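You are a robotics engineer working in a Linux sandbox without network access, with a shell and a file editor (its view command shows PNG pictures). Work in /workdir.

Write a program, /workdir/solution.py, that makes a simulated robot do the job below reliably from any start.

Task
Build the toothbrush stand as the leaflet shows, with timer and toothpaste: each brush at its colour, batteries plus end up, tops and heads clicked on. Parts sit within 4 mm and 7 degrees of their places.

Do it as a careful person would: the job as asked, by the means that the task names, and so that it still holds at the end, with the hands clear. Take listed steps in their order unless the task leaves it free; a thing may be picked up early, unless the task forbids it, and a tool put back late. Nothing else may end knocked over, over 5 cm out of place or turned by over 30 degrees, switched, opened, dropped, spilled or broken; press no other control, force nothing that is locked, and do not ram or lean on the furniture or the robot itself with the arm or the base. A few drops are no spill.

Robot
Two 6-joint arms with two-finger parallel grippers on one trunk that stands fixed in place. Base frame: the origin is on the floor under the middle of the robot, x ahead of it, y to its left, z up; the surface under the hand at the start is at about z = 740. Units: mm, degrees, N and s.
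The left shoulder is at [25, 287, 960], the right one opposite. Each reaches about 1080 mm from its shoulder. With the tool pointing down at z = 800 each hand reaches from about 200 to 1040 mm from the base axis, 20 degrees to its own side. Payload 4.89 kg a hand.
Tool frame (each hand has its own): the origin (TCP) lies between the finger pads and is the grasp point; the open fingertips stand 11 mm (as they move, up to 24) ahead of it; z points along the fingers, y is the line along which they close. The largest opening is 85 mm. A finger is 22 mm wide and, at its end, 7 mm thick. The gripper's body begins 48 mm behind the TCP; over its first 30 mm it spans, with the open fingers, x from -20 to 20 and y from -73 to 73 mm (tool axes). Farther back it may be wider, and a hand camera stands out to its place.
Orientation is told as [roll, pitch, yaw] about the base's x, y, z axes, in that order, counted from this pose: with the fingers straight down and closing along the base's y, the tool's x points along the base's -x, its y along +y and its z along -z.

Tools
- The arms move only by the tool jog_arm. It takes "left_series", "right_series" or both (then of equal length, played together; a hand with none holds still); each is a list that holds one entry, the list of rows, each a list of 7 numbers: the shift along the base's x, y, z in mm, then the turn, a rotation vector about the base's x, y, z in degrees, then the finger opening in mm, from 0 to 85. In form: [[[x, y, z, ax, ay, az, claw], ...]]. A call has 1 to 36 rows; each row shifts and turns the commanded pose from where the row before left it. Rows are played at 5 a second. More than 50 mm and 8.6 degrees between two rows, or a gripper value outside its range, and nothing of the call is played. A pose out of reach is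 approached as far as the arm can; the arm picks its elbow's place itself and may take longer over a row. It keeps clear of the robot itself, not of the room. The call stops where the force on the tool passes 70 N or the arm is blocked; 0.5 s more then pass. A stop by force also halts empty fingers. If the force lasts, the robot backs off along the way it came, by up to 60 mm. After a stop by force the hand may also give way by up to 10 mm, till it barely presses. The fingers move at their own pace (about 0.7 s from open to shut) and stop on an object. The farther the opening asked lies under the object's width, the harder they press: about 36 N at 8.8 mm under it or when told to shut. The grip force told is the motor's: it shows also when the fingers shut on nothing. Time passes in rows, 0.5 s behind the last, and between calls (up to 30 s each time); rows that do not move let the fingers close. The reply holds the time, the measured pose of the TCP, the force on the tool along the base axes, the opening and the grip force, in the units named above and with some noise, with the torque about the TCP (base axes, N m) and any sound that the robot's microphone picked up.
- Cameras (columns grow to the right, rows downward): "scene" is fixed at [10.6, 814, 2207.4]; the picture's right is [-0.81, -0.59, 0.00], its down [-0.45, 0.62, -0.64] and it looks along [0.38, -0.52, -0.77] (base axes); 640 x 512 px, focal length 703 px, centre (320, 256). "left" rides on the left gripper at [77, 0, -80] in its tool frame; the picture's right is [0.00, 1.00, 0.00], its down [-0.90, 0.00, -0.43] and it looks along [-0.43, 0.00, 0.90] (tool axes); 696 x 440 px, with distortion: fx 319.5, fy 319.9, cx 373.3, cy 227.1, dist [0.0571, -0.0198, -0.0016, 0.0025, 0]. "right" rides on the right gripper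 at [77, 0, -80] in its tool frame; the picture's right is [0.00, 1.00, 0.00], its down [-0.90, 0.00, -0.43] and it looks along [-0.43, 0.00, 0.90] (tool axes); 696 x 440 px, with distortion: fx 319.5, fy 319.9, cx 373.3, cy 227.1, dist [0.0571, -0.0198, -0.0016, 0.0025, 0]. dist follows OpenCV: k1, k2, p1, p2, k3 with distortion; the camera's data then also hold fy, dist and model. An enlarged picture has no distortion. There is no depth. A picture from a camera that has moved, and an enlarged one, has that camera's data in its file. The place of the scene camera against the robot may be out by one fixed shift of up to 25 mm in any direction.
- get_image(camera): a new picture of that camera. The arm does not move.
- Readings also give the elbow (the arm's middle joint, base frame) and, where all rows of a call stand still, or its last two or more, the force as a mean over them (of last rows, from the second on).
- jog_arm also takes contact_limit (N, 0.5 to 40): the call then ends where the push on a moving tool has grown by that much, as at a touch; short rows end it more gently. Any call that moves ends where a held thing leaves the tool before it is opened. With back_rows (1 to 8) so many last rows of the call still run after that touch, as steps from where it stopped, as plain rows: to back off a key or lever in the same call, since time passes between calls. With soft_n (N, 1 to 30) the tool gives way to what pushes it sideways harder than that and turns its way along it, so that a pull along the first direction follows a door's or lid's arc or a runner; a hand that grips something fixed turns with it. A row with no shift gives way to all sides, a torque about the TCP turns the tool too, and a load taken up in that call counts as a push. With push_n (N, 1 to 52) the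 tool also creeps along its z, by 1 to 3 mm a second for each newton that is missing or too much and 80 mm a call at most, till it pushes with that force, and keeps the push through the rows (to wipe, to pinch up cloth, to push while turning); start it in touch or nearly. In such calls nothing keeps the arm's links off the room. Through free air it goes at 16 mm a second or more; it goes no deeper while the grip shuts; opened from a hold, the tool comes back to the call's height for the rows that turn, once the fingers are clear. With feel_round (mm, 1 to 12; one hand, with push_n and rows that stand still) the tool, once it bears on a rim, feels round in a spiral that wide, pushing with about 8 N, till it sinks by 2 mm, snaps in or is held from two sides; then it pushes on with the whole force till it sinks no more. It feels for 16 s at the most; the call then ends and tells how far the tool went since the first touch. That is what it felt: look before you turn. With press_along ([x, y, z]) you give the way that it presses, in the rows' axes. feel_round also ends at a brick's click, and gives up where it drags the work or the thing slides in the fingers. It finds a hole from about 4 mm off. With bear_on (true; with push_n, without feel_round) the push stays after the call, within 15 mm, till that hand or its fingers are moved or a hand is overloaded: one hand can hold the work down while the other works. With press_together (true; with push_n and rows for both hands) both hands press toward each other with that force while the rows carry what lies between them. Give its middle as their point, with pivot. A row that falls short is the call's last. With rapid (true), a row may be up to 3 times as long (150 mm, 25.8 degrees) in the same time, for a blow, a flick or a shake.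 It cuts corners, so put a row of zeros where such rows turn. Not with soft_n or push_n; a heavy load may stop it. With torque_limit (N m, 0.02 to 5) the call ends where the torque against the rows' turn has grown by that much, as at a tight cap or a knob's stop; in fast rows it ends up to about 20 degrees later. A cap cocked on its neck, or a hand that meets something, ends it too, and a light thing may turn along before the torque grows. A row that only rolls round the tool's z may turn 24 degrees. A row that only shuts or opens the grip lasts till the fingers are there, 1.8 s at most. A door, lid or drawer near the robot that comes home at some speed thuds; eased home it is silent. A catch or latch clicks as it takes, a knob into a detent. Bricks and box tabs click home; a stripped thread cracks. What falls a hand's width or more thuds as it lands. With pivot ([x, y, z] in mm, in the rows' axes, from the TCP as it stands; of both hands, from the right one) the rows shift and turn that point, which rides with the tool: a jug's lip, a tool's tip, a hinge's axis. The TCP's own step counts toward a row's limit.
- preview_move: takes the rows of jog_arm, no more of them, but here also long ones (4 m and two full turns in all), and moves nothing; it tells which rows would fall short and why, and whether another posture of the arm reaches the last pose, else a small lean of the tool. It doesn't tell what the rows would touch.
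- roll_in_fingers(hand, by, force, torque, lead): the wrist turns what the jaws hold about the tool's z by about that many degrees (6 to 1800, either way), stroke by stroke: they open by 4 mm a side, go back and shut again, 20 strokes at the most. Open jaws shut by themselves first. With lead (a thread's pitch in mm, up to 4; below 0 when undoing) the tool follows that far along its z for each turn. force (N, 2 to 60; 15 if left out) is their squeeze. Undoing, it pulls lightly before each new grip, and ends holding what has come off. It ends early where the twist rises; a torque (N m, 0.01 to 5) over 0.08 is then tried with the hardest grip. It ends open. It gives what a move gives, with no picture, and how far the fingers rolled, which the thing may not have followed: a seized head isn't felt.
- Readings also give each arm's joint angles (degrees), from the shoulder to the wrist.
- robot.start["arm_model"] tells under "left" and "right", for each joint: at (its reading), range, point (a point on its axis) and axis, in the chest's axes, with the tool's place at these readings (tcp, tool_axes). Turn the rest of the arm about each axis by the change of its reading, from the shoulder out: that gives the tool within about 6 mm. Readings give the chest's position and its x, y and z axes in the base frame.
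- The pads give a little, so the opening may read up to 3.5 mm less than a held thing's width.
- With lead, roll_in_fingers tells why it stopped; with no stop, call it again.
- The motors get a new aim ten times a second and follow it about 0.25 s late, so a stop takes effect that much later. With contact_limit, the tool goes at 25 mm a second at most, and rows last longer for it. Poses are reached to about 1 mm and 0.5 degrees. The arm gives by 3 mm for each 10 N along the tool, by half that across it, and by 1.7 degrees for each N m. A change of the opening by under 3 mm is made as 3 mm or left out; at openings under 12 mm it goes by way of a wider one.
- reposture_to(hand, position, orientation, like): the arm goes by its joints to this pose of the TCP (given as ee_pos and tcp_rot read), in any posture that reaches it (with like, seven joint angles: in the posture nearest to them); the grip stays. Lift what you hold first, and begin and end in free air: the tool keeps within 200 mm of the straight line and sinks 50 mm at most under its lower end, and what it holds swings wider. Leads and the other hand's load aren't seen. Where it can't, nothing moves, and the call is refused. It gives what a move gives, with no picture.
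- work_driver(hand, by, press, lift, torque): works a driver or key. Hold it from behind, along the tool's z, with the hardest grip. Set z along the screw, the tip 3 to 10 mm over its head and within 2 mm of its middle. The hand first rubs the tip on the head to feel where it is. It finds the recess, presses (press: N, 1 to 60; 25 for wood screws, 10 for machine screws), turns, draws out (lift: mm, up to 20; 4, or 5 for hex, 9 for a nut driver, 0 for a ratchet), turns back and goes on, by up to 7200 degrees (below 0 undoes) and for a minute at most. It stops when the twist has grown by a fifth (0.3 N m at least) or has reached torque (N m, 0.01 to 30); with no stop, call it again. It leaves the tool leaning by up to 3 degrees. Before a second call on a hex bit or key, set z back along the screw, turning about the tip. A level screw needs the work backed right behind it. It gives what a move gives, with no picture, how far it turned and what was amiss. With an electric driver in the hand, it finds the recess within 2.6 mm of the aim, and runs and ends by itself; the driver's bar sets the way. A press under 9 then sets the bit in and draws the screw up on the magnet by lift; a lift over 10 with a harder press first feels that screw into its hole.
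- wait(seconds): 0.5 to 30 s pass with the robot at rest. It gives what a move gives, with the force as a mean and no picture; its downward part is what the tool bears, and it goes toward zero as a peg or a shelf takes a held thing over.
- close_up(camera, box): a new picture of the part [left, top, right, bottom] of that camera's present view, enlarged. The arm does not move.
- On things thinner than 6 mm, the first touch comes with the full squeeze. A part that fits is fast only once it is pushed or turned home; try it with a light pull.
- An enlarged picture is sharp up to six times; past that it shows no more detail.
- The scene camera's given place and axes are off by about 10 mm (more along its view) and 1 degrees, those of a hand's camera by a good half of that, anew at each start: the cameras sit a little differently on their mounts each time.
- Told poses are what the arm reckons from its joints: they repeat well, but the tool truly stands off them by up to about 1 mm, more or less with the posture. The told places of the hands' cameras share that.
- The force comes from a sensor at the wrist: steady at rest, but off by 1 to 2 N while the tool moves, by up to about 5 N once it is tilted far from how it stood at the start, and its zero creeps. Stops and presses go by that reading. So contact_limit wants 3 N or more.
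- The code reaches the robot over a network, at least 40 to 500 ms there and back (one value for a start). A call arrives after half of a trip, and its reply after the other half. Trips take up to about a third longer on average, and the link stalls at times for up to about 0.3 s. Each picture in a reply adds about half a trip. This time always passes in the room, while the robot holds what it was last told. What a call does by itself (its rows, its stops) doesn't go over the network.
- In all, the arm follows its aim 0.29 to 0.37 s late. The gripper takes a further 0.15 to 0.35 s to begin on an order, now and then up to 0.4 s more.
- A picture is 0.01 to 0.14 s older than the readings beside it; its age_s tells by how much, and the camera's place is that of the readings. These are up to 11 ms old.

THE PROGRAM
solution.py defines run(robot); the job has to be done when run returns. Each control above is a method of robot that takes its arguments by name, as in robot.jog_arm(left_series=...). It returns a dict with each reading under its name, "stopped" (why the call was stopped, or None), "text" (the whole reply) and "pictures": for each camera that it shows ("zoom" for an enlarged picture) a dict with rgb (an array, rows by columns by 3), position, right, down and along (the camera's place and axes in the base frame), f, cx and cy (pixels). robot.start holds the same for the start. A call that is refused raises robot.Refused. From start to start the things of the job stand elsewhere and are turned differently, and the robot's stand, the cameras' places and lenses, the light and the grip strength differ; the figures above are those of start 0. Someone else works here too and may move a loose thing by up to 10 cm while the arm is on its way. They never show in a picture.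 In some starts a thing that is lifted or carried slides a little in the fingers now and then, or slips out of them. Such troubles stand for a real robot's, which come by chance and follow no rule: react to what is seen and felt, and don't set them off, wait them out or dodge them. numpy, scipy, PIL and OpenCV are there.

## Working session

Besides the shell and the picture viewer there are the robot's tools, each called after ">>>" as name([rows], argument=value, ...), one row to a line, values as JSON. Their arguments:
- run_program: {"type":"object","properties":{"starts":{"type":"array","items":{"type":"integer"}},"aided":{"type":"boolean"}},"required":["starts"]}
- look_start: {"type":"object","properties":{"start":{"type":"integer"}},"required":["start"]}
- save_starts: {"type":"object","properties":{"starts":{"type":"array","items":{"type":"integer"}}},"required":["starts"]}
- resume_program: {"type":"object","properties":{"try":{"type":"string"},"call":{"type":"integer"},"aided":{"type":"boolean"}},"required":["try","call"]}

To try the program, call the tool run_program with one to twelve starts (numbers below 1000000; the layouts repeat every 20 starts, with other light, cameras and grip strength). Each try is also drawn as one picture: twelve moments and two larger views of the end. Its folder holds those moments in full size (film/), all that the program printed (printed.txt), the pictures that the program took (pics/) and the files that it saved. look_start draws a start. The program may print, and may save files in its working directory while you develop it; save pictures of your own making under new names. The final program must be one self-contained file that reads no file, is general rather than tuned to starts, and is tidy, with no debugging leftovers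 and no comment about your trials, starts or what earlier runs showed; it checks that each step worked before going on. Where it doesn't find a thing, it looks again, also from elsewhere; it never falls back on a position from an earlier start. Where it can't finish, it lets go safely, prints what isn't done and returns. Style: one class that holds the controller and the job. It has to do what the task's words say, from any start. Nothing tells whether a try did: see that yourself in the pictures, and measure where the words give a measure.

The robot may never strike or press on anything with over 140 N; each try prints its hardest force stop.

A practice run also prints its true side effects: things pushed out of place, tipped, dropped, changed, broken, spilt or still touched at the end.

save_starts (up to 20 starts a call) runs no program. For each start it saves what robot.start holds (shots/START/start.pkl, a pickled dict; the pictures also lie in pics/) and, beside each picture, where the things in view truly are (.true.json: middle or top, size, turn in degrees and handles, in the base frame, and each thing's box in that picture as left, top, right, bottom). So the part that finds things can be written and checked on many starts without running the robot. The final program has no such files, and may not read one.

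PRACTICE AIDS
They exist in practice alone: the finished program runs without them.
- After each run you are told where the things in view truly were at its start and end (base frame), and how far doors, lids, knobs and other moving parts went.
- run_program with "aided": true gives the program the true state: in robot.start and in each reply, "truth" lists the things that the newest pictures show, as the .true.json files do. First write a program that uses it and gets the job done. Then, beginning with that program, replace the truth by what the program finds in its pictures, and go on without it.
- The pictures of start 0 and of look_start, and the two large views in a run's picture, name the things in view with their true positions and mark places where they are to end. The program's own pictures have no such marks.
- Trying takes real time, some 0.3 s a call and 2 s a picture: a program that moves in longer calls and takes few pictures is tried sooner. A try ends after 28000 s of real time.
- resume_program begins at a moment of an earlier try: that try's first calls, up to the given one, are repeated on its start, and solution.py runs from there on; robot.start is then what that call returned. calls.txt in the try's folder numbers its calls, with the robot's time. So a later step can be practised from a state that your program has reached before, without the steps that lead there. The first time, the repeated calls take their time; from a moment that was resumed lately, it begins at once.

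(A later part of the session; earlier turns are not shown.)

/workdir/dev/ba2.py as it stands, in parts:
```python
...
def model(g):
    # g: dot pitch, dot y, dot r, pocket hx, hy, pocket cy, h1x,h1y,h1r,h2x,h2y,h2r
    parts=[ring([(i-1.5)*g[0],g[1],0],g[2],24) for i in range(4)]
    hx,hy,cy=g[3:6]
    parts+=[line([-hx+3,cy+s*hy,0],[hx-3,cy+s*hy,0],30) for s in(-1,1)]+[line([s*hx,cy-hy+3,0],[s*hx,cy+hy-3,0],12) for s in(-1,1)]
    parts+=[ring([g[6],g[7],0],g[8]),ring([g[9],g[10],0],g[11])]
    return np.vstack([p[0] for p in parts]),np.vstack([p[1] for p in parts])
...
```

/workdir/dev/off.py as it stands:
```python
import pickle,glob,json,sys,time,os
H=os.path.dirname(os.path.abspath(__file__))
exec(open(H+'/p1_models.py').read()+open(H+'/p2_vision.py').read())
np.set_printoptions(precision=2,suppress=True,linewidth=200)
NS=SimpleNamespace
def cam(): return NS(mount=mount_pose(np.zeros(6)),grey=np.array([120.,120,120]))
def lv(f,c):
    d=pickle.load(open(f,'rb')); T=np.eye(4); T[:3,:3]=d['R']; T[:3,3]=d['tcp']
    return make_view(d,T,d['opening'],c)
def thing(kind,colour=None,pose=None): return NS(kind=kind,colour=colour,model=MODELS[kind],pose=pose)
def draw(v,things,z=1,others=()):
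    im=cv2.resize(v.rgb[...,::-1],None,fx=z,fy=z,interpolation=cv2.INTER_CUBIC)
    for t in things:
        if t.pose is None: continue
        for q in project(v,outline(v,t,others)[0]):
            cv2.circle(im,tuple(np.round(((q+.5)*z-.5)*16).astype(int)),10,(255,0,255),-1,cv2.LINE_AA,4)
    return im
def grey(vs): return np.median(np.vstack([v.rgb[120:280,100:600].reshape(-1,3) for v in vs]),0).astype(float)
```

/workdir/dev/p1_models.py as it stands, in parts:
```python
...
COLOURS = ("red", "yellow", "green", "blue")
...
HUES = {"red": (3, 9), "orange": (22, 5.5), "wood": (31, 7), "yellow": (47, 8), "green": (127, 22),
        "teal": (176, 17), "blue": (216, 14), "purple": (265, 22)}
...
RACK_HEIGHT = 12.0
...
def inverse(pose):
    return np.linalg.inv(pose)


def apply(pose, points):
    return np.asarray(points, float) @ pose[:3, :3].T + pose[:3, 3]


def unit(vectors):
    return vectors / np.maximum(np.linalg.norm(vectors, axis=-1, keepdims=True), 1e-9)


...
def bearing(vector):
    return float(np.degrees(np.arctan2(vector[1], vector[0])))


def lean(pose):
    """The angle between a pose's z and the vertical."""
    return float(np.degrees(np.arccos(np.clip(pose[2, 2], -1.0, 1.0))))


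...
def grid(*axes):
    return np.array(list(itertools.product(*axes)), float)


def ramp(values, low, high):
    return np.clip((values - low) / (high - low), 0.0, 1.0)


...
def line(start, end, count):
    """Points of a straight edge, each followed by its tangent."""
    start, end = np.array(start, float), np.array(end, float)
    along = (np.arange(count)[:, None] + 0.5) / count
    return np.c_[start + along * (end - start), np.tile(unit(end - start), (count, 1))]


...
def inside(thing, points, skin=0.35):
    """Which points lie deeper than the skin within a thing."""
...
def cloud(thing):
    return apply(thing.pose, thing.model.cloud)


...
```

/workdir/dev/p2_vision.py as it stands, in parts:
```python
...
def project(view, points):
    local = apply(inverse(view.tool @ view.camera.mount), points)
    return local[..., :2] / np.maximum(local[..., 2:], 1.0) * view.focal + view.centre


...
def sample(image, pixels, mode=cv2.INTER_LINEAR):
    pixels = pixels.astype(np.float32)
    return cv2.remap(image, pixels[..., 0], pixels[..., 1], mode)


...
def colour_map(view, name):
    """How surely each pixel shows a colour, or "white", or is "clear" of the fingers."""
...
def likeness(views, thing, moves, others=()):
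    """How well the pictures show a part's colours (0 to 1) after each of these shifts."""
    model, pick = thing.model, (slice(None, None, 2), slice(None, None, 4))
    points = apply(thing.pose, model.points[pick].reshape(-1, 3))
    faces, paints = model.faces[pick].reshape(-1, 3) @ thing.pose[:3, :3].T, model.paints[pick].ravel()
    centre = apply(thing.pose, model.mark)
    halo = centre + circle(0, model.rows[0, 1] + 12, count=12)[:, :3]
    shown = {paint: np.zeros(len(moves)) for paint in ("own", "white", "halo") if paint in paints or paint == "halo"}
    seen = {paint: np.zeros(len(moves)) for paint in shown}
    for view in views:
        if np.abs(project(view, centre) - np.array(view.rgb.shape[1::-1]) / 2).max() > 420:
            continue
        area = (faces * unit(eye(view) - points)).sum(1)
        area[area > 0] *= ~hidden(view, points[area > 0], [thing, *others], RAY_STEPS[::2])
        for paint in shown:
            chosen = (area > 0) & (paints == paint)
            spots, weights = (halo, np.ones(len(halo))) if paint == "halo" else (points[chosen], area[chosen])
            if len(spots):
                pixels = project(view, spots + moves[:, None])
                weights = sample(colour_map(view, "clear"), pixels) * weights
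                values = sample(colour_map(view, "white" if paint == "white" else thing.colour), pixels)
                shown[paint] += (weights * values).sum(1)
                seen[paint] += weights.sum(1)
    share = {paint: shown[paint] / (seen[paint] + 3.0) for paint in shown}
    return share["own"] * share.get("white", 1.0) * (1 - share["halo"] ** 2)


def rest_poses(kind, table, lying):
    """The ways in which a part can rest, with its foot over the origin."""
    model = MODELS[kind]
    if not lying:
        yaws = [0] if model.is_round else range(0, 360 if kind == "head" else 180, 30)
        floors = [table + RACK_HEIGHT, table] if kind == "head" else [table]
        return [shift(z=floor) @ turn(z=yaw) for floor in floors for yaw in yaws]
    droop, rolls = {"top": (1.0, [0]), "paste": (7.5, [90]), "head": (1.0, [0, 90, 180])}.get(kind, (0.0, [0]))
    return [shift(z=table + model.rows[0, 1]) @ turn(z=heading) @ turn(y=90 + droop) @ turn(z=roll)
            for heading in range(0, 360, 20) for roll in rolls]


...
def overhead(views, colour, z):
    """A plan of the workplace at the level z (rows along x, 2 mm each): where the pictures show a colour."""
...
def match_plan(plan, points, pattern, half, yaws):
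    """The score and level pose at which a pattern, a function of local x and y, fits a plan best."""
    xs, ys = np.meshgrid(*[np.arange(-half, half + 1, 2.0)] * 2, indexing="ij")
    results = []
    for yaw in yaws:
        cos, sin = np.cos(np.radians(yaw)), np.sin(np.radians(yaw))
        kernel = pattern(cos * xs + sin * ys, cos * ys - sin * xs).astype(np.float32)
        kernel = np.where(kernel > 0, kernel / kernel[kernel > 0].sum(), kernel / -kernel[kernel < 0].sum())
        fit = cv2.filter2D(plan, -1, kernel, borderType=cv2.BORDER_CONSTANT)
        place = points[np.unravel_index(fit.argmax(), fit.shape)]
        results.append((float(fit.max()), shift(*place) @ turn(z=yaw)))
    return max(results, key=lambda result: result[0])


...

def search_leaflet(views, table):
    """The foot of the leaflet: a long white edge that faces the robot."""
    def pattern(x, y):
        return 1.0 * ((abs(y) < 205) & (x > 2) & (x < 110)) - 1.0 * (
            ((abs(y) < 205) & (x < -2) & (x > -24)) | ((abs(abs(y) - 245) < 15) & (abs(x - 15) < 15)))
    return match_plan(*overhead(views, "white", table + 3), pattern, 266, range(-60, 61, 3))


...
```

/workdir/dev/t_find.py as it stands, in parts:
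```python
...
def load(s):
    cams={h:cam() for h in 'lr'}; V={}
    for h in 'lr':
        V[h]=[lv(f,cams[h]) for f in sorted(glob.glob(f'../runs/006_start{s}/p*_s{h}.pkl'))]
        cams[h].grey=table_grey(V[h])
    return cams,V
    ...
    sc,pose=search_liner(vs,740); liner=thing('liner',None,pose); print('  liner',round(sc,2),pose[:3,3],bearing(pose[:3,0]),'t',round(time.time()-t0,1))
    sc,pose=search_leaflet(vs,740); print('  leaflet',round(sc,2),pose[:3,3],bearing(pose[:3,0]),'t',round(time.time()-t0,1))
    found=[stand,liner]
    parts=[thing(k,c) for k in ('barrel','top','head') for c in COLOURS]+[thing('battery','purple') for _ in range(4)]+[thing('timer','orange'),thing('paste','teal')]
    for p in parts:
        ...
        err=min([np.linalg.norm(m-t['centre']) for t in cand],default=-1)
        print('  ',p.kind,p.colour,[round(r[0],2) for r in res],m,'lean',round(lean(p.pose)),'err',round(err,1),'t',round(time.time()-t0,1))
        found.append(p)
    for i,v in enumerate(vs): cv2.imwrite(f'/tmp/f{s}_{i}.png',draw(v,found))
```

>>> run_program(starts=[7], aided=true)

```text
start 7: the program ran to its end; ended at 68 s after 47 calls; force stops 0; side effects: none; picture: runs/008_start7/film.png
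truly, at the start (base frame, mm): stone stand middle [543.0, -55.0, 753.0], turned -90.0 degrees; white liner middle [379.0, -28.0, 756.0], turned -90.0 degrees; red brush barrel middle [688.0, -19.0, 769.0], turned 149.0 degrees; brush battery middle [530.0, 347.0, 765.0], turned 41.0 degrees; yellow brush barrel middle [648.0, 119.0, 769.0], turned -72.0 degrees; brush battery middle [496.0, 281.0, 765.0], turned -15.0 degrees; green brush barrel middle [471.0, 387.0, 769.0], turned -7.0 degrees; brush battery middle [709.0, 359.0, 765.0], turned -92.0 degrees; blue brush barrel middle [370.0, 212.0, 769.0], turned -3.0 degrees; brush battery middle [662.0, 404.0, 765.0], turned 52.0 degrees; sand timer middle [438.0, 51.0, 782.0], turned 34.0 degrees; mint toothpaste middle [410.0, -198.0, 800.0], turned 25.0 degrees; red motor top middle [441.0, -335.0, 751.0], turned -156.0 degrees; red brush head middle [672.0, -440.0, 789.0], turned -106.0 degrees; yellow motor top middle [435.0, -410.0, 751.0], turned -174.0 degrees; yellow brush head middle [684.0, -397.0, 789.0], turned -106.0 degrees
truly, at the end (base frame, mm): stone stand middle [543.0, -55.0, 753.0], turned -90.0 degrees; white liner middle [379.0, -28.0, 756.0], turned -90.0 degrees; red brush barrel middle [688.0, -19.0, 769.0], turned 149.0 degrees; brush battery middle [530.0, 347.0, 765.0], turned 41.0 degrees; yellow brush barrel middle [648.0, 119.0, 769.0], turned -72.0 degrees; brush battery middle [496.0, 281.0, 765.0], turned -15.0 degrees; green brush barrel middle [471.0, 387.0, 769.0], turned -7.0 degrees; brush battery middle [709.0, 359.0, 765.0], turned -92.0 degrees; blue brush barrel middle [370.0, 212.0, 769.0], turned -3.0 degrees; brush battery middle [662.0, 404.0, 765.0],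 turned 52.0 degrees; sand timer middle [438.0, 51.0, 782.0], turned 34.0 degrees; mint toothpaste middle [410.0, -198.0, 800.0], turned 25.0 degrees; red motor top middle [441.0, -335.0, 751.0], turned -156.0 degrees; red brush head middle [672.0, -440.0, 789.0], turned -106.0 degrees; yellow motor top middle [435.0, -410.0, 751.0], turned -174.0 degrees; yellow brush head middle [684.0, -397.0, 789.0], turned -106.0 degrees
[-0.1  -0.    0.02] [31.7, 31.8, 0.0, 85.3, 117.1, 89.9, 33.0]
ease cmd tan 359.97 rad 442.28 yaw 3.84 | got tan 360.05 rad 442.75 yaw 3.70 | err tan 0.08 rad 0.47 z 0.90 [-0.1  -0.01 -0.14] [30.9, 31.8, 0.0, 85.2, 117.0, 89.9, 34.6]
ease cmd tan 349.16 rad 442.28 yaw 1.14 | got tan 349.10 rad 442.34 yaw 1.40 | err tan -0.07 rad 0.06 z 0.20 [-0.1  -0.    0.26] [31.8, 31.8, 0.0, 85.3, 117.2, 89.9, 33.2]
ease cmd tan 359.57 rad 442.28 yaw 3.74 | got tan 359.34 rad 442.73 yaw 3.50 | err tan -0.23 rad 0.45 z 0.10 [-0.1  -0.01 -0.24] [30.9, 31.9, 0.0, 85.2, 117.1, 89.9, 34.4]
ease cmd tan 349.05 rad 442.28 yaw 1.11 | got tan 348.88 rad 442.40 yaw 1.20 | err tan -0.16 rad 0.13 z 0.30 [-0.1  -0.    0.09] [31.8, 31.8, 0.0, 85.3, 117.1, 89.9, 33.0]
dither cmd tan 349.55 rad 442.28 yaw 1.36 | got tan 349.33 rad 441.71 yaw 1.40 | err tan -0.22 rad -0.57 z 0.30 [-0.2  -0.    0.04] [31.7, 31.7, 0.0, 85.5, 117.3, 89.9, 33.1]
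dither cmd tan 349.11 rad 442.28 yaw 1.14 | got tan 347.97 rad 442.30 yaw 0.90 | err tan -1.14 rad 0.03 z 0.30 [-0.2  -0.1  -0.24] [31.8, 31.7, 0.0, 85.5, 117.4, 89.9, 32.8]
dither cmd tan 349.08 rad 442.28 yaw 1.13 | got tan 348.18 rad 442.10 yaw 1.00 | err tan -0.89 rad -0.18 z 0.60 [-0.2  -0.1  -0.13] [31.8, 31.7, 0.0, 85.5, 117.3, 89.9, 32.8]
dither cmd tan 350.04 rad 442.28 yaw 1.61 | got tan 349.62 rad 441.58 yaw 1.60 | err tan -0.42 rad -0.70 z -0.10 [-0.2  -0.11 -0.01] [31.7, 31.7, 0.0, 85.7, 117.5, 89.8, 33.3]
dither cmd tan 350.96 rad 442.28 yaw 2.07 | got tan 349.67 rad 442.21 yaw 1.80 | err tan -1.30 rad -0.06 z 0.20 [-0.1   0.1  -0.27] [31.7, 31.8, 0.0, 85.3, 117.1, 89.9, 33.5]
dither cmd tan 351.41 rad 442.28 yaw 2.30 | got tan 350.94 rad 442.25 yaw 2.30 | err tan -0.47 rad -0.02 z 0.50 [-0.2  -0.01  0.  ] [31.6, 31.7, 0.0, 85.4, 117.3, 89.8, 33.9]
dither cmd tan 351.50 rad 442.28 yaw 2.34 | got tan 350.09 rad 442.23 yaw 2.10 | err tan -1.40 rad -0.05 z 0.30 [-0.4  -0.12 -0.24] [31.6, 31.7, 0.0, 85.7, 117.6, 89.8, 33.8]
dither cmd tan 351.05 rad 442.28 yaw 2.11 | got tan 349.74 rad 442.15 yaw 2.00 | err tan -1.31 rad -0.13 z 0.30 [-0.2  -0.01 -0.11] [31.7, 31.7, 0.0, 85.5, 117.3, 89.8, 33.7]
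dither cmd tan 350.37 rad 442.28 yaw 1.77 | got tan 349.18 rad 441.85 yaw 1.80 | err tan -1.19 rad -0.43 z 0.40 [-0.01  0.2   0.03] [31.7, 31.8, 0.0, 85.2, 117.0, 89.9, 33.5]
dither cmd tan 351.31 rad 442.28 yaw 2.24 | got tan 349.55 rad 441.50 yaw 2.10 | err tan -1.76 rad -0.77 z 0.60 [-0.2   0.09 -0.14] [31.7, 31.7, 0.0, 85.5, 117.2, 89.8, 33.7]
```

```bash
cd /workdir; head -36 runs/008_start7/printed.txt | cut -c1-150
```

```text
first [ 0.1  0.2  0.3 -0.  -0.  -0. ]
creep cmd tan 347.42 rad 442.28 yaw 0.12 | got tan 347.26 rad 442.28 yaw -0.00 | err tan -0.16 rad 0.00 z 0.30 [-0.   -0.   -0.12] [31.9, 31.8, 0.0, 8
creep cmd tan 347.72 rad 442.28 yaw 0.24 | got tan 347.26 rad 442.28 yaw -0.00 | err tan -0.46 rad 0.00 z 0.30 [-0.   -0.   -0.24] [31.9, 31.8, 0.0, 8
creep cmd tan 348.02 rad 442.28 yaw 0.36 | got tan 348.60 rad 442.53 yaw 0.50 | err tan 0.58 rad 0.26 z 0.40 [-0.   -0.    0.14] [31.8, 31.8, 0.0, 85.
creep cmd tan 348.32 rad 442.28 yaw 0.48 | got tan 348.52 rad 442.60 yaw 0.50 | err tan 0.20 rad 0.33 z 0.40 [-0.   -0.    0.02] [31.9, 31.8, 0.0, 85.
creep cmd tan 348.62 rad 442.28 yaw 0.60 | got tan 348.52 rad 442.60 yaw 0.50 | err tan -0.10 rad 0.33 z 0.40 [-0.  -0.  -0.1] [31.9, 31.8, 0.0, 85.3,
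creep cmd tan 348.92 rad 442.28 yaw 0.72 | got tan 348.60 rad 442.53 yaw 0.50 | err tan -0.32 rad 0.26 z 0.40 [-0.   -0.   -0.22] [31.9, 31.8, 0.0, 85
creep cmd tan 349.22 rad 442.28 yaw 0.84 | got tan 349.74 rad 442.29 yaw 0.50 | err tan 0.52 rad 0.01 z 0.50 [-0.   -0.   -0.34] [31.8, 31.8, 0.0, 85.
creep cmd tan 349.52 rad 442.28 yaw 0.96 | got tan 349.74 rad 442.29 yaw 1.00 | err tan 0.22 rad 0.01 z 0.50 [-0.   -0.    0.04] [31.8, 31.8, 0.0, 85.
creep cmd tan 349.82 rad 442.28 yaw 1.08 | got tan 349.74 rad 442.29 yaw 1.00 | err tan -0.08 rad 0.01 z 0.60 [-0.   -0.   -0.08] [31.8, 31.8, 0.0, 85
creep cmd tan 350.12 rad 442.28 yaw 1.20 | got tan 349.74 rad 442.29 yaw 1.00 | err tan -0.38 rad 0.01 z 0.50 [-0.  -0.  -0.2] [31.8, 31.8, 0.0, 85.3,
creep cmd tan 350.42 rad 442.28 yaw 1.32 | got tan 350.52 rad 442.24 yaw 1.00 | err tan 0.10 rad -0.04 z 0.40 [-0.   -0.   -0.32] [31.7, 31.8, 0.0, 85
creep cmd tan 350.72 rad 442.28 yaw 1.44 | got tan 350.52 rad 442.24 yaw 1.50 | err tan -0.20 rad -0.04 z 0.40 [-0.   -0.    0.06] [31.7, 31.8, 0.0, 8
creep cmd tan 351.02 rad 442.28 yaw 1.56 | got tan 350.52 rad 442.24 yaw 1.50 | err tan -0.50 rad -0.04 z 0.40 [-0.   -0.   -0.06] [31.7, 31.8, 0.0, 8
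creep cmd tan 351.32 rad 442.28 yaw 1.68 | got tan 351.57 rad 442.49 yaw 1.50 | err tan 0.25 rad 0.21 z 0.50 [-0.   -0.   -0.18] [31.6, 31.8, 0.0, 85.
step cmd tan 362.34 rad 442.28 yaw 4.44 | got tan 361.75 rad 442.66 yaw 4.20 | err tan -0.59 rad 0.38 z 0.60 [-0.   -0.   -0.24] [30.7, 31.9, 0.0, 85.
step cmd tan 350.44 rad 442.28 yaw 1.46 | got tan 350.86 rad 442.46 yaw 1.50 | err tan 0.42 rad 0.19 z 0.40 [-0.   -0.    0.04] [31.7, 31.8, 0.0, 85.3
step cmd tan 360.73 rad 442.28 yaw 4.03 | got tan 360.54 rad 442.83 yaw 4.00 | err tan -0.19 rad 0.56 z 0.50 [-0.   -0.   -0.03] [30.8, 31.9, 0.0, 85.
step cmd tan 348.83 rad 442.28 yaw 1.06 | got tan 348.67 rad 442.33 yaw 1.20 | err tan -0.16 rad 0.05 z 0.30 [-0.   -0.    0.14] [31.8, 31.8, 0.0, 85.
step cmd tan 359.46 rad 442.28 yaw 3.71 | got tan 359.34 rad 442.87 yaw 3.80 | err tan -0.12 rad 0.59 z 0.50 [-0.   -0.    0.09] [30.9, 31.9, 0.0, 85.
step cmd tan 348.61 rad 442.28 yaw 1.00 | got tan 348.81 rad 442.47 yaw 1.20 | err tan 0.20 rad 0.19 z 0.60 [-0.  -0.   0.2] [31.8, 31.8, 0.0, 85.3, 1
step cmd tan 360.26 rad 442.28 yaw 3.92 | got tan 360.26 rad 442.97 yaw 4.00 | err tan -0.01 rad 0.69 z 0.50 [-0.1  -0.01  0.08] [30.9, 31.9, 0.0, 85.
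step cmd tan 349.45 rad 442.28 yaw 1.21 | got tan 349.52 rad 442.35 yaw 1.30 | err tan 0.08 rad 0.07 z 0.60 [-0.   -0.    0.09] [31.8, 31.8, 0.0, 85.3
step cmd tan 360.55 rad 442.28 yaw 3.99 | got tan 359.84 rad 442.81 yaw 4.00 | err tan -0.71 rad 0.53 z 0.40 [-0.   -0.    0.01] [30.9, 31.9, 0.0, 85.
step cmd tan 350.49 rad 442.28 yaw 1.47 | got tan 350.44 rad 442.45 yaw 1.50 | err tan -0.05 rad 0.17 z 0.50 [-0.   -0.    0.03] [31.7, 31.8, 0.0, 85.
ease cmd tan 362.00 rad 442.28 yaw 4.35 | got tan 361.75 rad 442.80 yaw 4.20 | err tan -0.25 rad 0.52 z 0.60 [-0.   -0.   -0.15] [30.7, 31.9, 0.0, 85.
ease cmd tan 350.92 rad 442.28 yaw 1.58 | got tan 351.29 rad 442.48 yaw 1.60 | err tan 0.37 rad 0.20 z 0.60 [-0.   -0.    0.02] [31.6, 31.8, 0.0, 85.3
ease cmd tan 361.58 rad 442.28 yaw 4.25 | got tan 361.54 rad 442.72 yaw 4.30 | err tan -0.04 rad 0.45 z 0.30 [-0.   -0.    0.05] [30.7, 31.9, 0.0, 85.
ease cmd tan 350.00 rad 442.28 yaw 1.35 | got tan 349.74 rad 442.15 yaw 1.50 | err tan -0.26 rad -0.13 z 0.60 [-0.   -0.    0.15] [31.7, 31.8, 0.0, 85
ease cmd tan 360.61 rad 442.28 yaw 4.00 | got tan 360.20 rad 442.47 yaw 4.00 | err tan -0.41 rad 0.19 z 0.60 [-0.1  -0.01 -0.  ] [30.9, 31.9, 0.0, 85.
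ease cmd tan 349.70 rad 442.28 yaw 1.28 | got tan 349.67 rad 442.21 yaw 1.30 | err tan -0.04 rad -0.06 z 0.60 [-0.1  -0.    0.02] [31.7, 31.8, 0.0, 85
ease cmd tan 359.97 rad 442.28 yaw 3.84 | got tan 360.05 rad 442.75 yaw 3.70 | err tan 0.08 rad 0.47 z 0.90 [-0.1  -0.01 -0.14] [30.9, 31.8, 0.0, 85.2
ease cmd tan 349.16 rad 442.28 yaw 1.14 | got tan 349.10 rad 442.34 yaw 1.40 | err tan -0.07 rad 0.06 z 0.20 [-0.1  -0.    0.26] [31.8, 31.8, 0.0, 85.
ease cmd tan 359.57 rad 442.28 yaw 3.74 | got tan 359.34 rad 442.73 yaw 3.50 | err tan -0.23 rad 0.45 z 0.10 [-0.1  -0.01 -0.24] [30.9, 31.9, 0.0, 85.
ease cmd tan 349.05 rad 442.28 yaw 1.11 | got tan 348.88 rad 442.40 yaw 1.20 | err tan -0.16 rad 0.13 z 0.30 [-0.1  -0.    0.09] [31.8, 31.8, 0.0, 85.
dither cmd tan 349.55 rad 442.28 yaw 1.36 | got tan 349.33 rad 441.71 yaw 1.40 | err tan -0.22 rad -0.57 z 0.30 [-0.2  -0.    0.04] [31.7, 31.7, 0.0, 
```

```bash
cd /workdir/dev
python - <<'EOF'
from t_find import *
cams,V=load(2); vs=V['l']+V['r']
ims=[]
for v in (vs[5],vs[6],vs[1]):
    w=(colour_map(v,'white')*255).astype(np.uint8)
    ims.append(np.hstack([v.rgb[...,::-1],cv2.cvtColor(w,cv2.COLOR_GRAY2BGR)]))
cv2.imwrite('/tmp/m.png',np.vstack(ims))
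EOF
```

```text
(no output)
```

View /tmp/m.png

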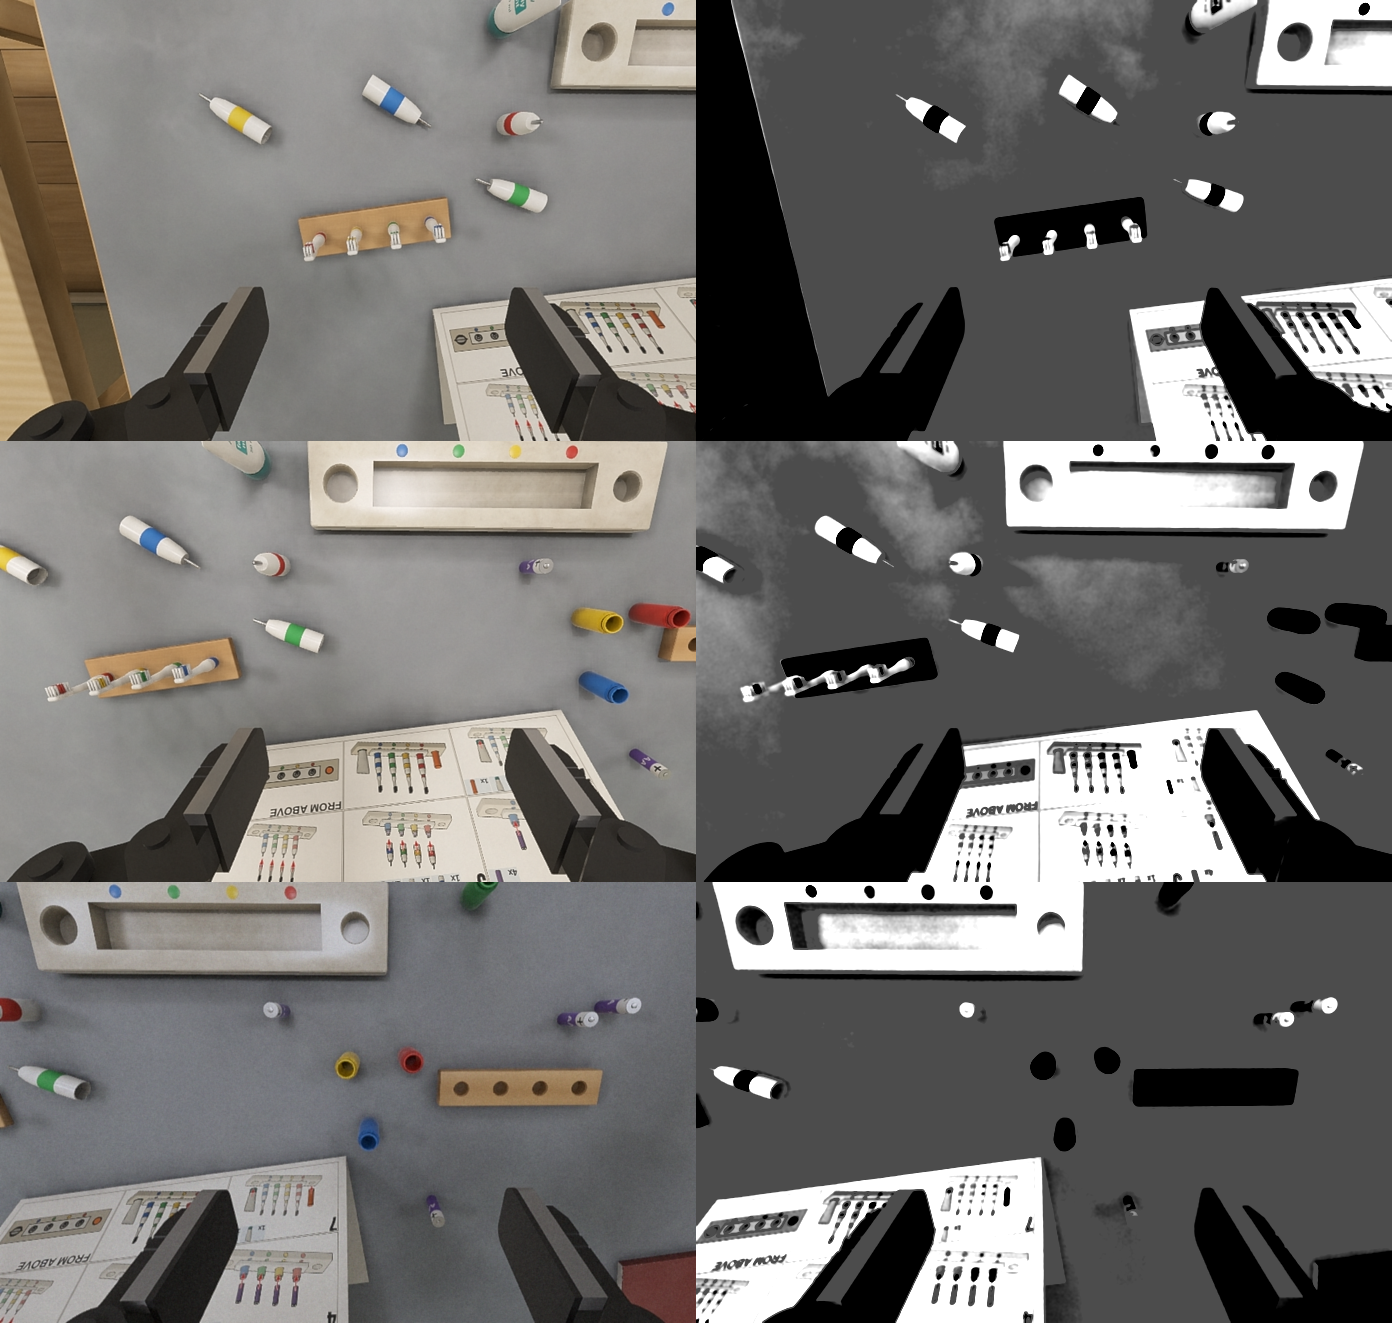

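```bash
cd /workdir/dev; python - <<'EOF'
s=open('p2_vision.py').read()
s=s.replace("""                values = sample(colour_map(view, "white" if paint == "white" else thing.colour), pixels)
""","""                values = sample(colour_map(view, "white" if paint == "white" else thing.colour), pixels)
                if paint == "white":
                    values = np.minimum(values / light[chosen], 1.0)
""")
s=s.replace("""    centre = apply(thing.pose, model.mark)
    halo =""","""    light = 0.3 + 0.7 * ramp(unit(faces)[:, 2], 0.2, 0.8)
    centre = apply(thing.pose, model.mark)
    halo =""")
s=s.replace('''def rest_poses(''','''def erase(views, colours, points):
    """Takes colours out of the pictures within the outline of the points, as a known thing explains them."""
    for view, colour in itertools.product(views, colours):
        hull = cv2.convexHull(np.clip(project(view, points), -5000, 5000).astype(np.int32))
        cv2.fillConvexPoly(colour_map(view, colour), hull, 0.0)
        cv2.polylines(colour_map(view, colour), [hull], True, 0.0, 5)


def rest_poses(''')
s=s.replace('''def search_leaflet(views, table):
    """The foot of the leaflet: a long white edge that faces the robot."""
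    def pattern(x, y):
        return 1.0 * ((abs(y) < 205) & (x > 2) & (x < 110)) - 1.0 * (
            ((abs(y) < 205) & (x < -2) & (x > -24)) | ((abs(abs(y) - 245) < 15) & (abs(x - 15) < 15)))
    return match_plan(*overhead(views, "white", table + 3), pattern, 266, range(-60, 61, 3))
''','''def search_leaflet(views, table, others):
    """The foot of the leaflet: a long white edge that faces the robot."""
    def pattern(x, y):
        return 1.0 * ((abs(y) < 205) & (x > 2) & (x < 60)) - 1.0 * (
            ((abs(y) < 205) & (x < -2) & (x > -24)) | ((abs(abs(y) - 245) < 15) & (abs(x - 15) < 15)))
    plan, points = overhead(views, "white", table + 3)
    for other in others:
        plan[inside(other, points + [0, 0, 10], -25.0)] = 0.3
    return match_plan(np.maximum(plan, 0.3), points, pattern, 266, range(-60, 61, 3))


def search_bars(views, table):
    """The two wooden bars, first the one that has more white above it, as the rack with the heads has."""
    def pattern(x, y):
        outside = np.maximum(abs(x) - 90, abs(y) - 23)
        return 1.0 * (outside < -2) - 1.0 * ((outside > 5) & (outside < 14))
    plan, points = overhead(views, "wood", table + RACK_HEIGHT)
    white, bars = overhead(views, "white", table + RACK_HEIGHT + 66)[0], []
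    for _ in range(2):
        pose = match_plan(plan, points, pattern, 110, range(0, 180, 4))[1]
        local = np.abs(apply(inverse(pose), points))
        plan[(local[..., 0] < 100) & (local[..., 1] < 35)] = 0.0
        bars.append((np.percentile(white[(local[..., 0] < 75) & (local[..., 1] < 12)], 90), pose))
    return [pose for _, pose in sorted(bars, key=lambda bar: -bar[0])]
''')
s=s.replace("""        fit = cv2.filter2D(plan, -1, kernel, borderType=cv2.BORDER_CONSTANT)""","""        fit = cv2.filter2D(plan, -1, kernel, borderType=cv2.BORDER_REPLICATE)""")
open('p2_vision.py','w').write(s)
s=open('t_find.py').read()
s=s.replace("search_leaflet(vs,740)","search_leaflet(vs,740,[stand,liner])")
s=s.replace("    found=[stand,liner]\n","    found=[stand,liner]; print('  bars',[(b[:2,3],round(bearing(b[:3,0]))) for b in search_bars(vs,740)]); erase(vs,COLOURS,apply(stand.pose,grid([-90,90],[-37,-22],[26])))\n    leaf=apply(pose,grid([0,1],[-215,215],[0])@np.array([[148,0,261],[0,1,0],[0,0,0]])); erase(vs,HUES,leaf)\n")
s=s.replace("        found.append(p)\n","        found.append(p); erase(vs,[p.colour],cloud(p))\n")
s=s.replace("print('  ',p.kind,p.colour,[round(r[0],2) for r in res],m,'lean',round(lean(p.pose)),'err',round(err,1),'t',round(time.time()-t0,1))","print(' ',p.kind[:4],p.colour[:3],'/'.join('%.2f'%r[0] for r in res),'e%.0f'%err,end=';')")
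s=s.replace("    for i,v in","    print(' t',round(time.time()-t0,1))\n    for i,v in")
open('t_find.py','w').write(s)
EOF
python t_find.py 0 2 3 5 6 8 11 14 18 19
```

```text
start 0 grey [153. 153. 139.] [145. 144. 144.] stand 0.98 [ 696.35 -110.28  740.01] 61.6 {'l': (1, 0.86), 'r': (2, 0.75)} t 0.6
  liner 0.65 [ 526. -222.  740.] 87.0 t 1.7
  leaflet 0.51 [922. -78. 743.] -6.000000000000001 t 2.5
  bars [(array([ 788., -458.]), 108), (array([740., 174.]), 92)]
  barr red 0.87 e10;  barr yel 0.86 e3;  barr gre 0.86 e1;  barr blu 0.91 e3;  top red 0.60/0.88 e2;  top yel 0.41/0.93 e3;  top gre 0.48/0.90 e-1;  top blu 0.38/0.75 e-1;  head red 0.44 e5;  head yel 0.34 e5;   head green NONE
  head blu 0.19 e-1;  batt pur 0.63 e1;  batt pur 0.59 e2;  batt pur 0.57 e1;  batt pur 0.55 e1;  time ora 0.61 e1;  past tea 0.52 e1; t 8.7
start 2 grey [117. 119. 124.] [142. 140. 138.] stand 1.0 [523.63 -94.42 740.01] -90.7 {'l': (2, 0.89), 'r': (2, 0.83)} t 0.5
  liner 0.57 [ 424. -176.  740.] 84.0 t 1.5
  leaflet 0.45 [ 802. -184.  743.] 6.000000000000001 t 2.4
  bars [(array([ 714., -460.]), 100), (array([690., 224.]), 88)]
  barr red 0.80 e2;  barr yel 0.80 e4;  barr gre 0.82 e3;  barr blu 0.83 e3;  top red 0.58/0.22 e5;  top yel 0.49/0.89 e6;  top gre 0.48/0.79 e-1;  top blu 0.48/0.96 e-1;  head red 0.32 e5;  head yel 0.44 e5;   head green NONE
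  head blu 0.27 e-1;  batt pur 0.68 e3;  batt pur 0.59 e3;  batt pur 0.56 e2;  batt pur 0.55 e4;  time ora 0.50 e6;  past tea 0.42 e4; t 8.4
start 3 grey [110. 118. 126.] [146. 148. 151.] stand 0.91 [ 238.74  -15.28 1956.28] -43.8 {'l': (3, 0.8), 'r': (2, 0.29)} t 0.6
  liner 0.56 [358. -78. 740.] 87.0 t 1.6
  leaflet 0.4 [ 762. -134.  743.] 3.0000000000000004 t 2.4
  bars [(array([552., 722.]), 0), (array([584., 324.]), 88)]
  barr red 0.51 e1370;  barr yel 0.45 e5;  barr gre 0.32 e5;  barr blu 0.41 e714;  top red 0.33/0.40 e849;  top yel 0.16/0.12 e1430;  top gre 0.20/0.12 e-1;  top blu 0.33/0.19 e-1;  head red 0.32 e1171;  head yel 0.19 e1638;  head gre 0.13 e-1;  head blu 0.28 e-1;  batt pur 0.28 e928;  batt pur 0.39 e990;  batt pur 0.30 e997;  batt pur 0.23 e5;  time ora 0.65 e858;  past tea 0.35 e752; t 10.7
start 5 grey [124. 135. 138.] [119. 126. 130.] stand 0.95 [633.38 -88.52 739.99] 90.8 {'l': (1, 0.9), 'r': (2, 0.63)} t 0.4
  liner 0.59 [ 516. -220.  740.] 84.0 t 1.5
  leaflet 0.38 [ 930. -292.  743.] 18.0 t 2.3
  bars [(array([ 750., -428.]), 60), (array([734., 174.]), 92)]
  barr red 0.72 e2;  barr yel 0.87 e6;  barr gre 0.81 e4;  barr blu 0.90 e3;  top red 0.54/0.95 e3;  top yel 0.55/0.95 e3;  top gre 0.43/0.81 e-1;  top blu 0.44/0.96 e-1;  head red 0.38 e5;  head yel 0.26 e6;  head gre 0.16 e-1;  head blu 0.27 e-1;  batt pur 0.65 e5;  batt pur 0.63 e4;  batt pur 0.54 e6;  batt pur 0.53 e3;  time ora 0.80 e3;  past tea 0.49 e2; t 8.7
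start 6 grey [135. 134. 126.] [149. 153. 146.] stand 1.0 [634.04  37.74 740.01] -68.6 {'l': (4, 0.67), 'r': (1, 0.94)} t 0.6
  liner 0.48 [464. -46. 740.] 93.0 t 1.6
  leaflet 0.44 [898.  36. 743.] 14.999999999999998 t 2.5
  bars [(array([680., 328.]), 92), (array([580., 728.]), 0)]
  barr red 0.91 e7;  barr yel 0.83 e7;  barr gre 0.88 e8;  barr blu 0.94 e8;  top red 0.50/0.37 e6;  top yel 0.49/0.81 e7;  top gre 0.55/0.72 e-1;  top blu 0.37/0.70 e-1;  head red 0.16 e11;  head yel 0.17 e12;  head gre 0.10 e-1;  head blu 0.29 e-1;  batt pur 0.58 e8;  batt pur 0.54 e8;  batt pur 0.44 e8;  batt pur 0.36 e8;  time ora 0.49 e8;  past tea 0.41 e2; t 9.9
start 8 grey [119. 126. 130.] [138. 139. 141.] stand 1.0 [537.19  41.47 740.01] -85.4 {'l': (4, 0.79), 'r': (2, 0.93)} t 0.5
  liner 0.54 [ 418. -180.  740.] 93.0 t 1.5
  leaflet 0.47 [750. -36. 743.] 0.0 t 2.3
  bars [(array([634., 322.]), 92), (array([556., 720.]), 4)]
  barr red 0.86 e7;  barr yel 0.90 e5;  barr gre 0.86 e7;  barr blu 0.88 e7;  top red 0.41/0.66 e4;  top yel 0.44/0.94 e5;  top gre 0.40/0.69 e-1;  top blu 0.37/0.77 e-1;  head red 0.27 e79;  head yel 0.14 e9;  head gre 0.09 e-1;  head blu 0.20 e-1;  batt pur 0.62 e7;  batt pur 0.61 e7;  batt pur 0.61 e7;  batt pur 0.61 e7;  time ora 0.79 e8;  past tea 0.30 e9; t 8.9
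start 11 grey [112. 124. 133.] [107. 117. 124.] stand 1.0 [633.81 -96.97 740.  ] -92.1 {'l': (1, 0.96), 'r': (2, 0.8)} t 0.4
  liner 0.61 [748.  42. 740.] 93.0 t 1.5
  leaflet 0.5 [910. -40. 743.] -6.000000000000001 t 2.3
  bars [(array([ 760., -406.]), 84), (array([740., 272.]), 92)]
  barr red 0.86 e4;  barr yel 0.83 e4;  barr gre 0.88 e4;  barr blu 0.95 e2;  top red 0.53/0.85 e24;  top yel 0.45/0.95 e1;  top gre 0.47/0.83 e-1;  top blu 0.50/0.98 e-1;  head red 0.48 e5;  head yel 0.39 e51;  head gre 0.22 e-1;  head blu 0.23 e-1;  batt pur 0.77 e3;  batt pur 0.74 e3;  batt pur 0.66 e4;  batt pur 0.65 e3;  time ora 0.83 e3;  past tea 0.51 e3; t 9.5
start 14 grey [110. 108. 108.] [119. 119. 123.] stand 0.96 [577.55  44.58 739.99] -96.7 {'l': (4, 0.94), 'r': (2, 0.83)} t 0.6
  liner 0.66 [444. -10. 740.] 108.0 t 1.6
  leaflet 0.44 [794. -26. 743.] 0.0 t 2.5
  bars [(array([ 664., -276.]), 100), (array([642., 370.]), 92)]
  barr red 0.86 e6;  barr yel 0.92 e5;  barr gre 0.91 e5;  barr blu 0.96 e6;  top red 0.59/0.90 e7;  top yel 0.34/0.90 e4;  top gre 0.56/0.91 e-1;  top blu 0.50/0.94 e-1;  head red 0.20 e11;  head yel 0.16 e40;   head green NONE
  head blu 0.22 e-1;  batt pur 0.62 e6;  batt pur 0.51 e6;  batt pur 0.49 e6;  batt pur 0.42 e7;  time ora 0.89 e4;  past tea 0.59 e4; t 8.9
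start 18 grey [138. 145. 153.] [134. 142. 152.] stand 1.0 [581.52 -24.66 740.01] -95.3 {'l': (2, 0.75), 'r': (2, 0.95)} t 0.5
  liner 0.41 [426. -80. 740.] 114.00000000000001 t 1.6
  leaflet 0.46 [844. -16. 743.] 0.0 t 2.4
  bars [(array([632., 326.]), 92), (array([562., 728.]), 0)]
  barr red 0.82 e609;  barr yel 0.80 e7;  barr gre 0.89 e7;  barr blu 0.91 e7;  top red 0.41/0.65 e9;  top yel 0.44/0.96 e8;  top gre 0.35/0.53 e-1;  top blu 0.37/0.74 e-1;  head red 0.28 e13;  head yel 0.25 e13;  head gre 0.13 e-1;  head blu 0.16 e-1;  batt pur 0.60 e7;  batt pur 0.60 e6;  batt pur 0.57 e6;  batt pur 0.38 e9;  time ora 0.90 e8;  past tea 0.45 e6; t 12.5
start 19 grey [118. 121. 121.] [118. 120. 118.] stand 1.0 [ 674.93 -154.85  740.  ] 92.8 {'l': (1, 0.93), 'r': (2, 0.69)} t 0.5
  liner 0.56 [ 500. -216.  740.] 102.0 t 1.6
  leaflet 0.47 [ 858. -110.  743.] 0.0 t 2.4
  bars [(array([ 758., -498.]), 76), (array([688., 174.]), 88)]
  barr red 0.80 e4;  barr yel 0.82 e1;  barr gre 0.88 e8;  barr blu 0.80 e2;  top red 0.44/0.96 e8;  top yel 0.38/0.91 e8;  top gre 0.45/0.91 e-1;  top blu 0.47/0.92 e-1;  head red 0.38 e9;  head yel 0.37 e9;  head gre 0.23 e-1;  head blu 0.33 e-1;  batt pur 0.68 e1;  batt pur 0.65 e1;  batt pur 0.59 e1;  batt pur 0.54 e1;  time ora 0.83 e1;  past tea 0.63 e8; t 8.5
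```

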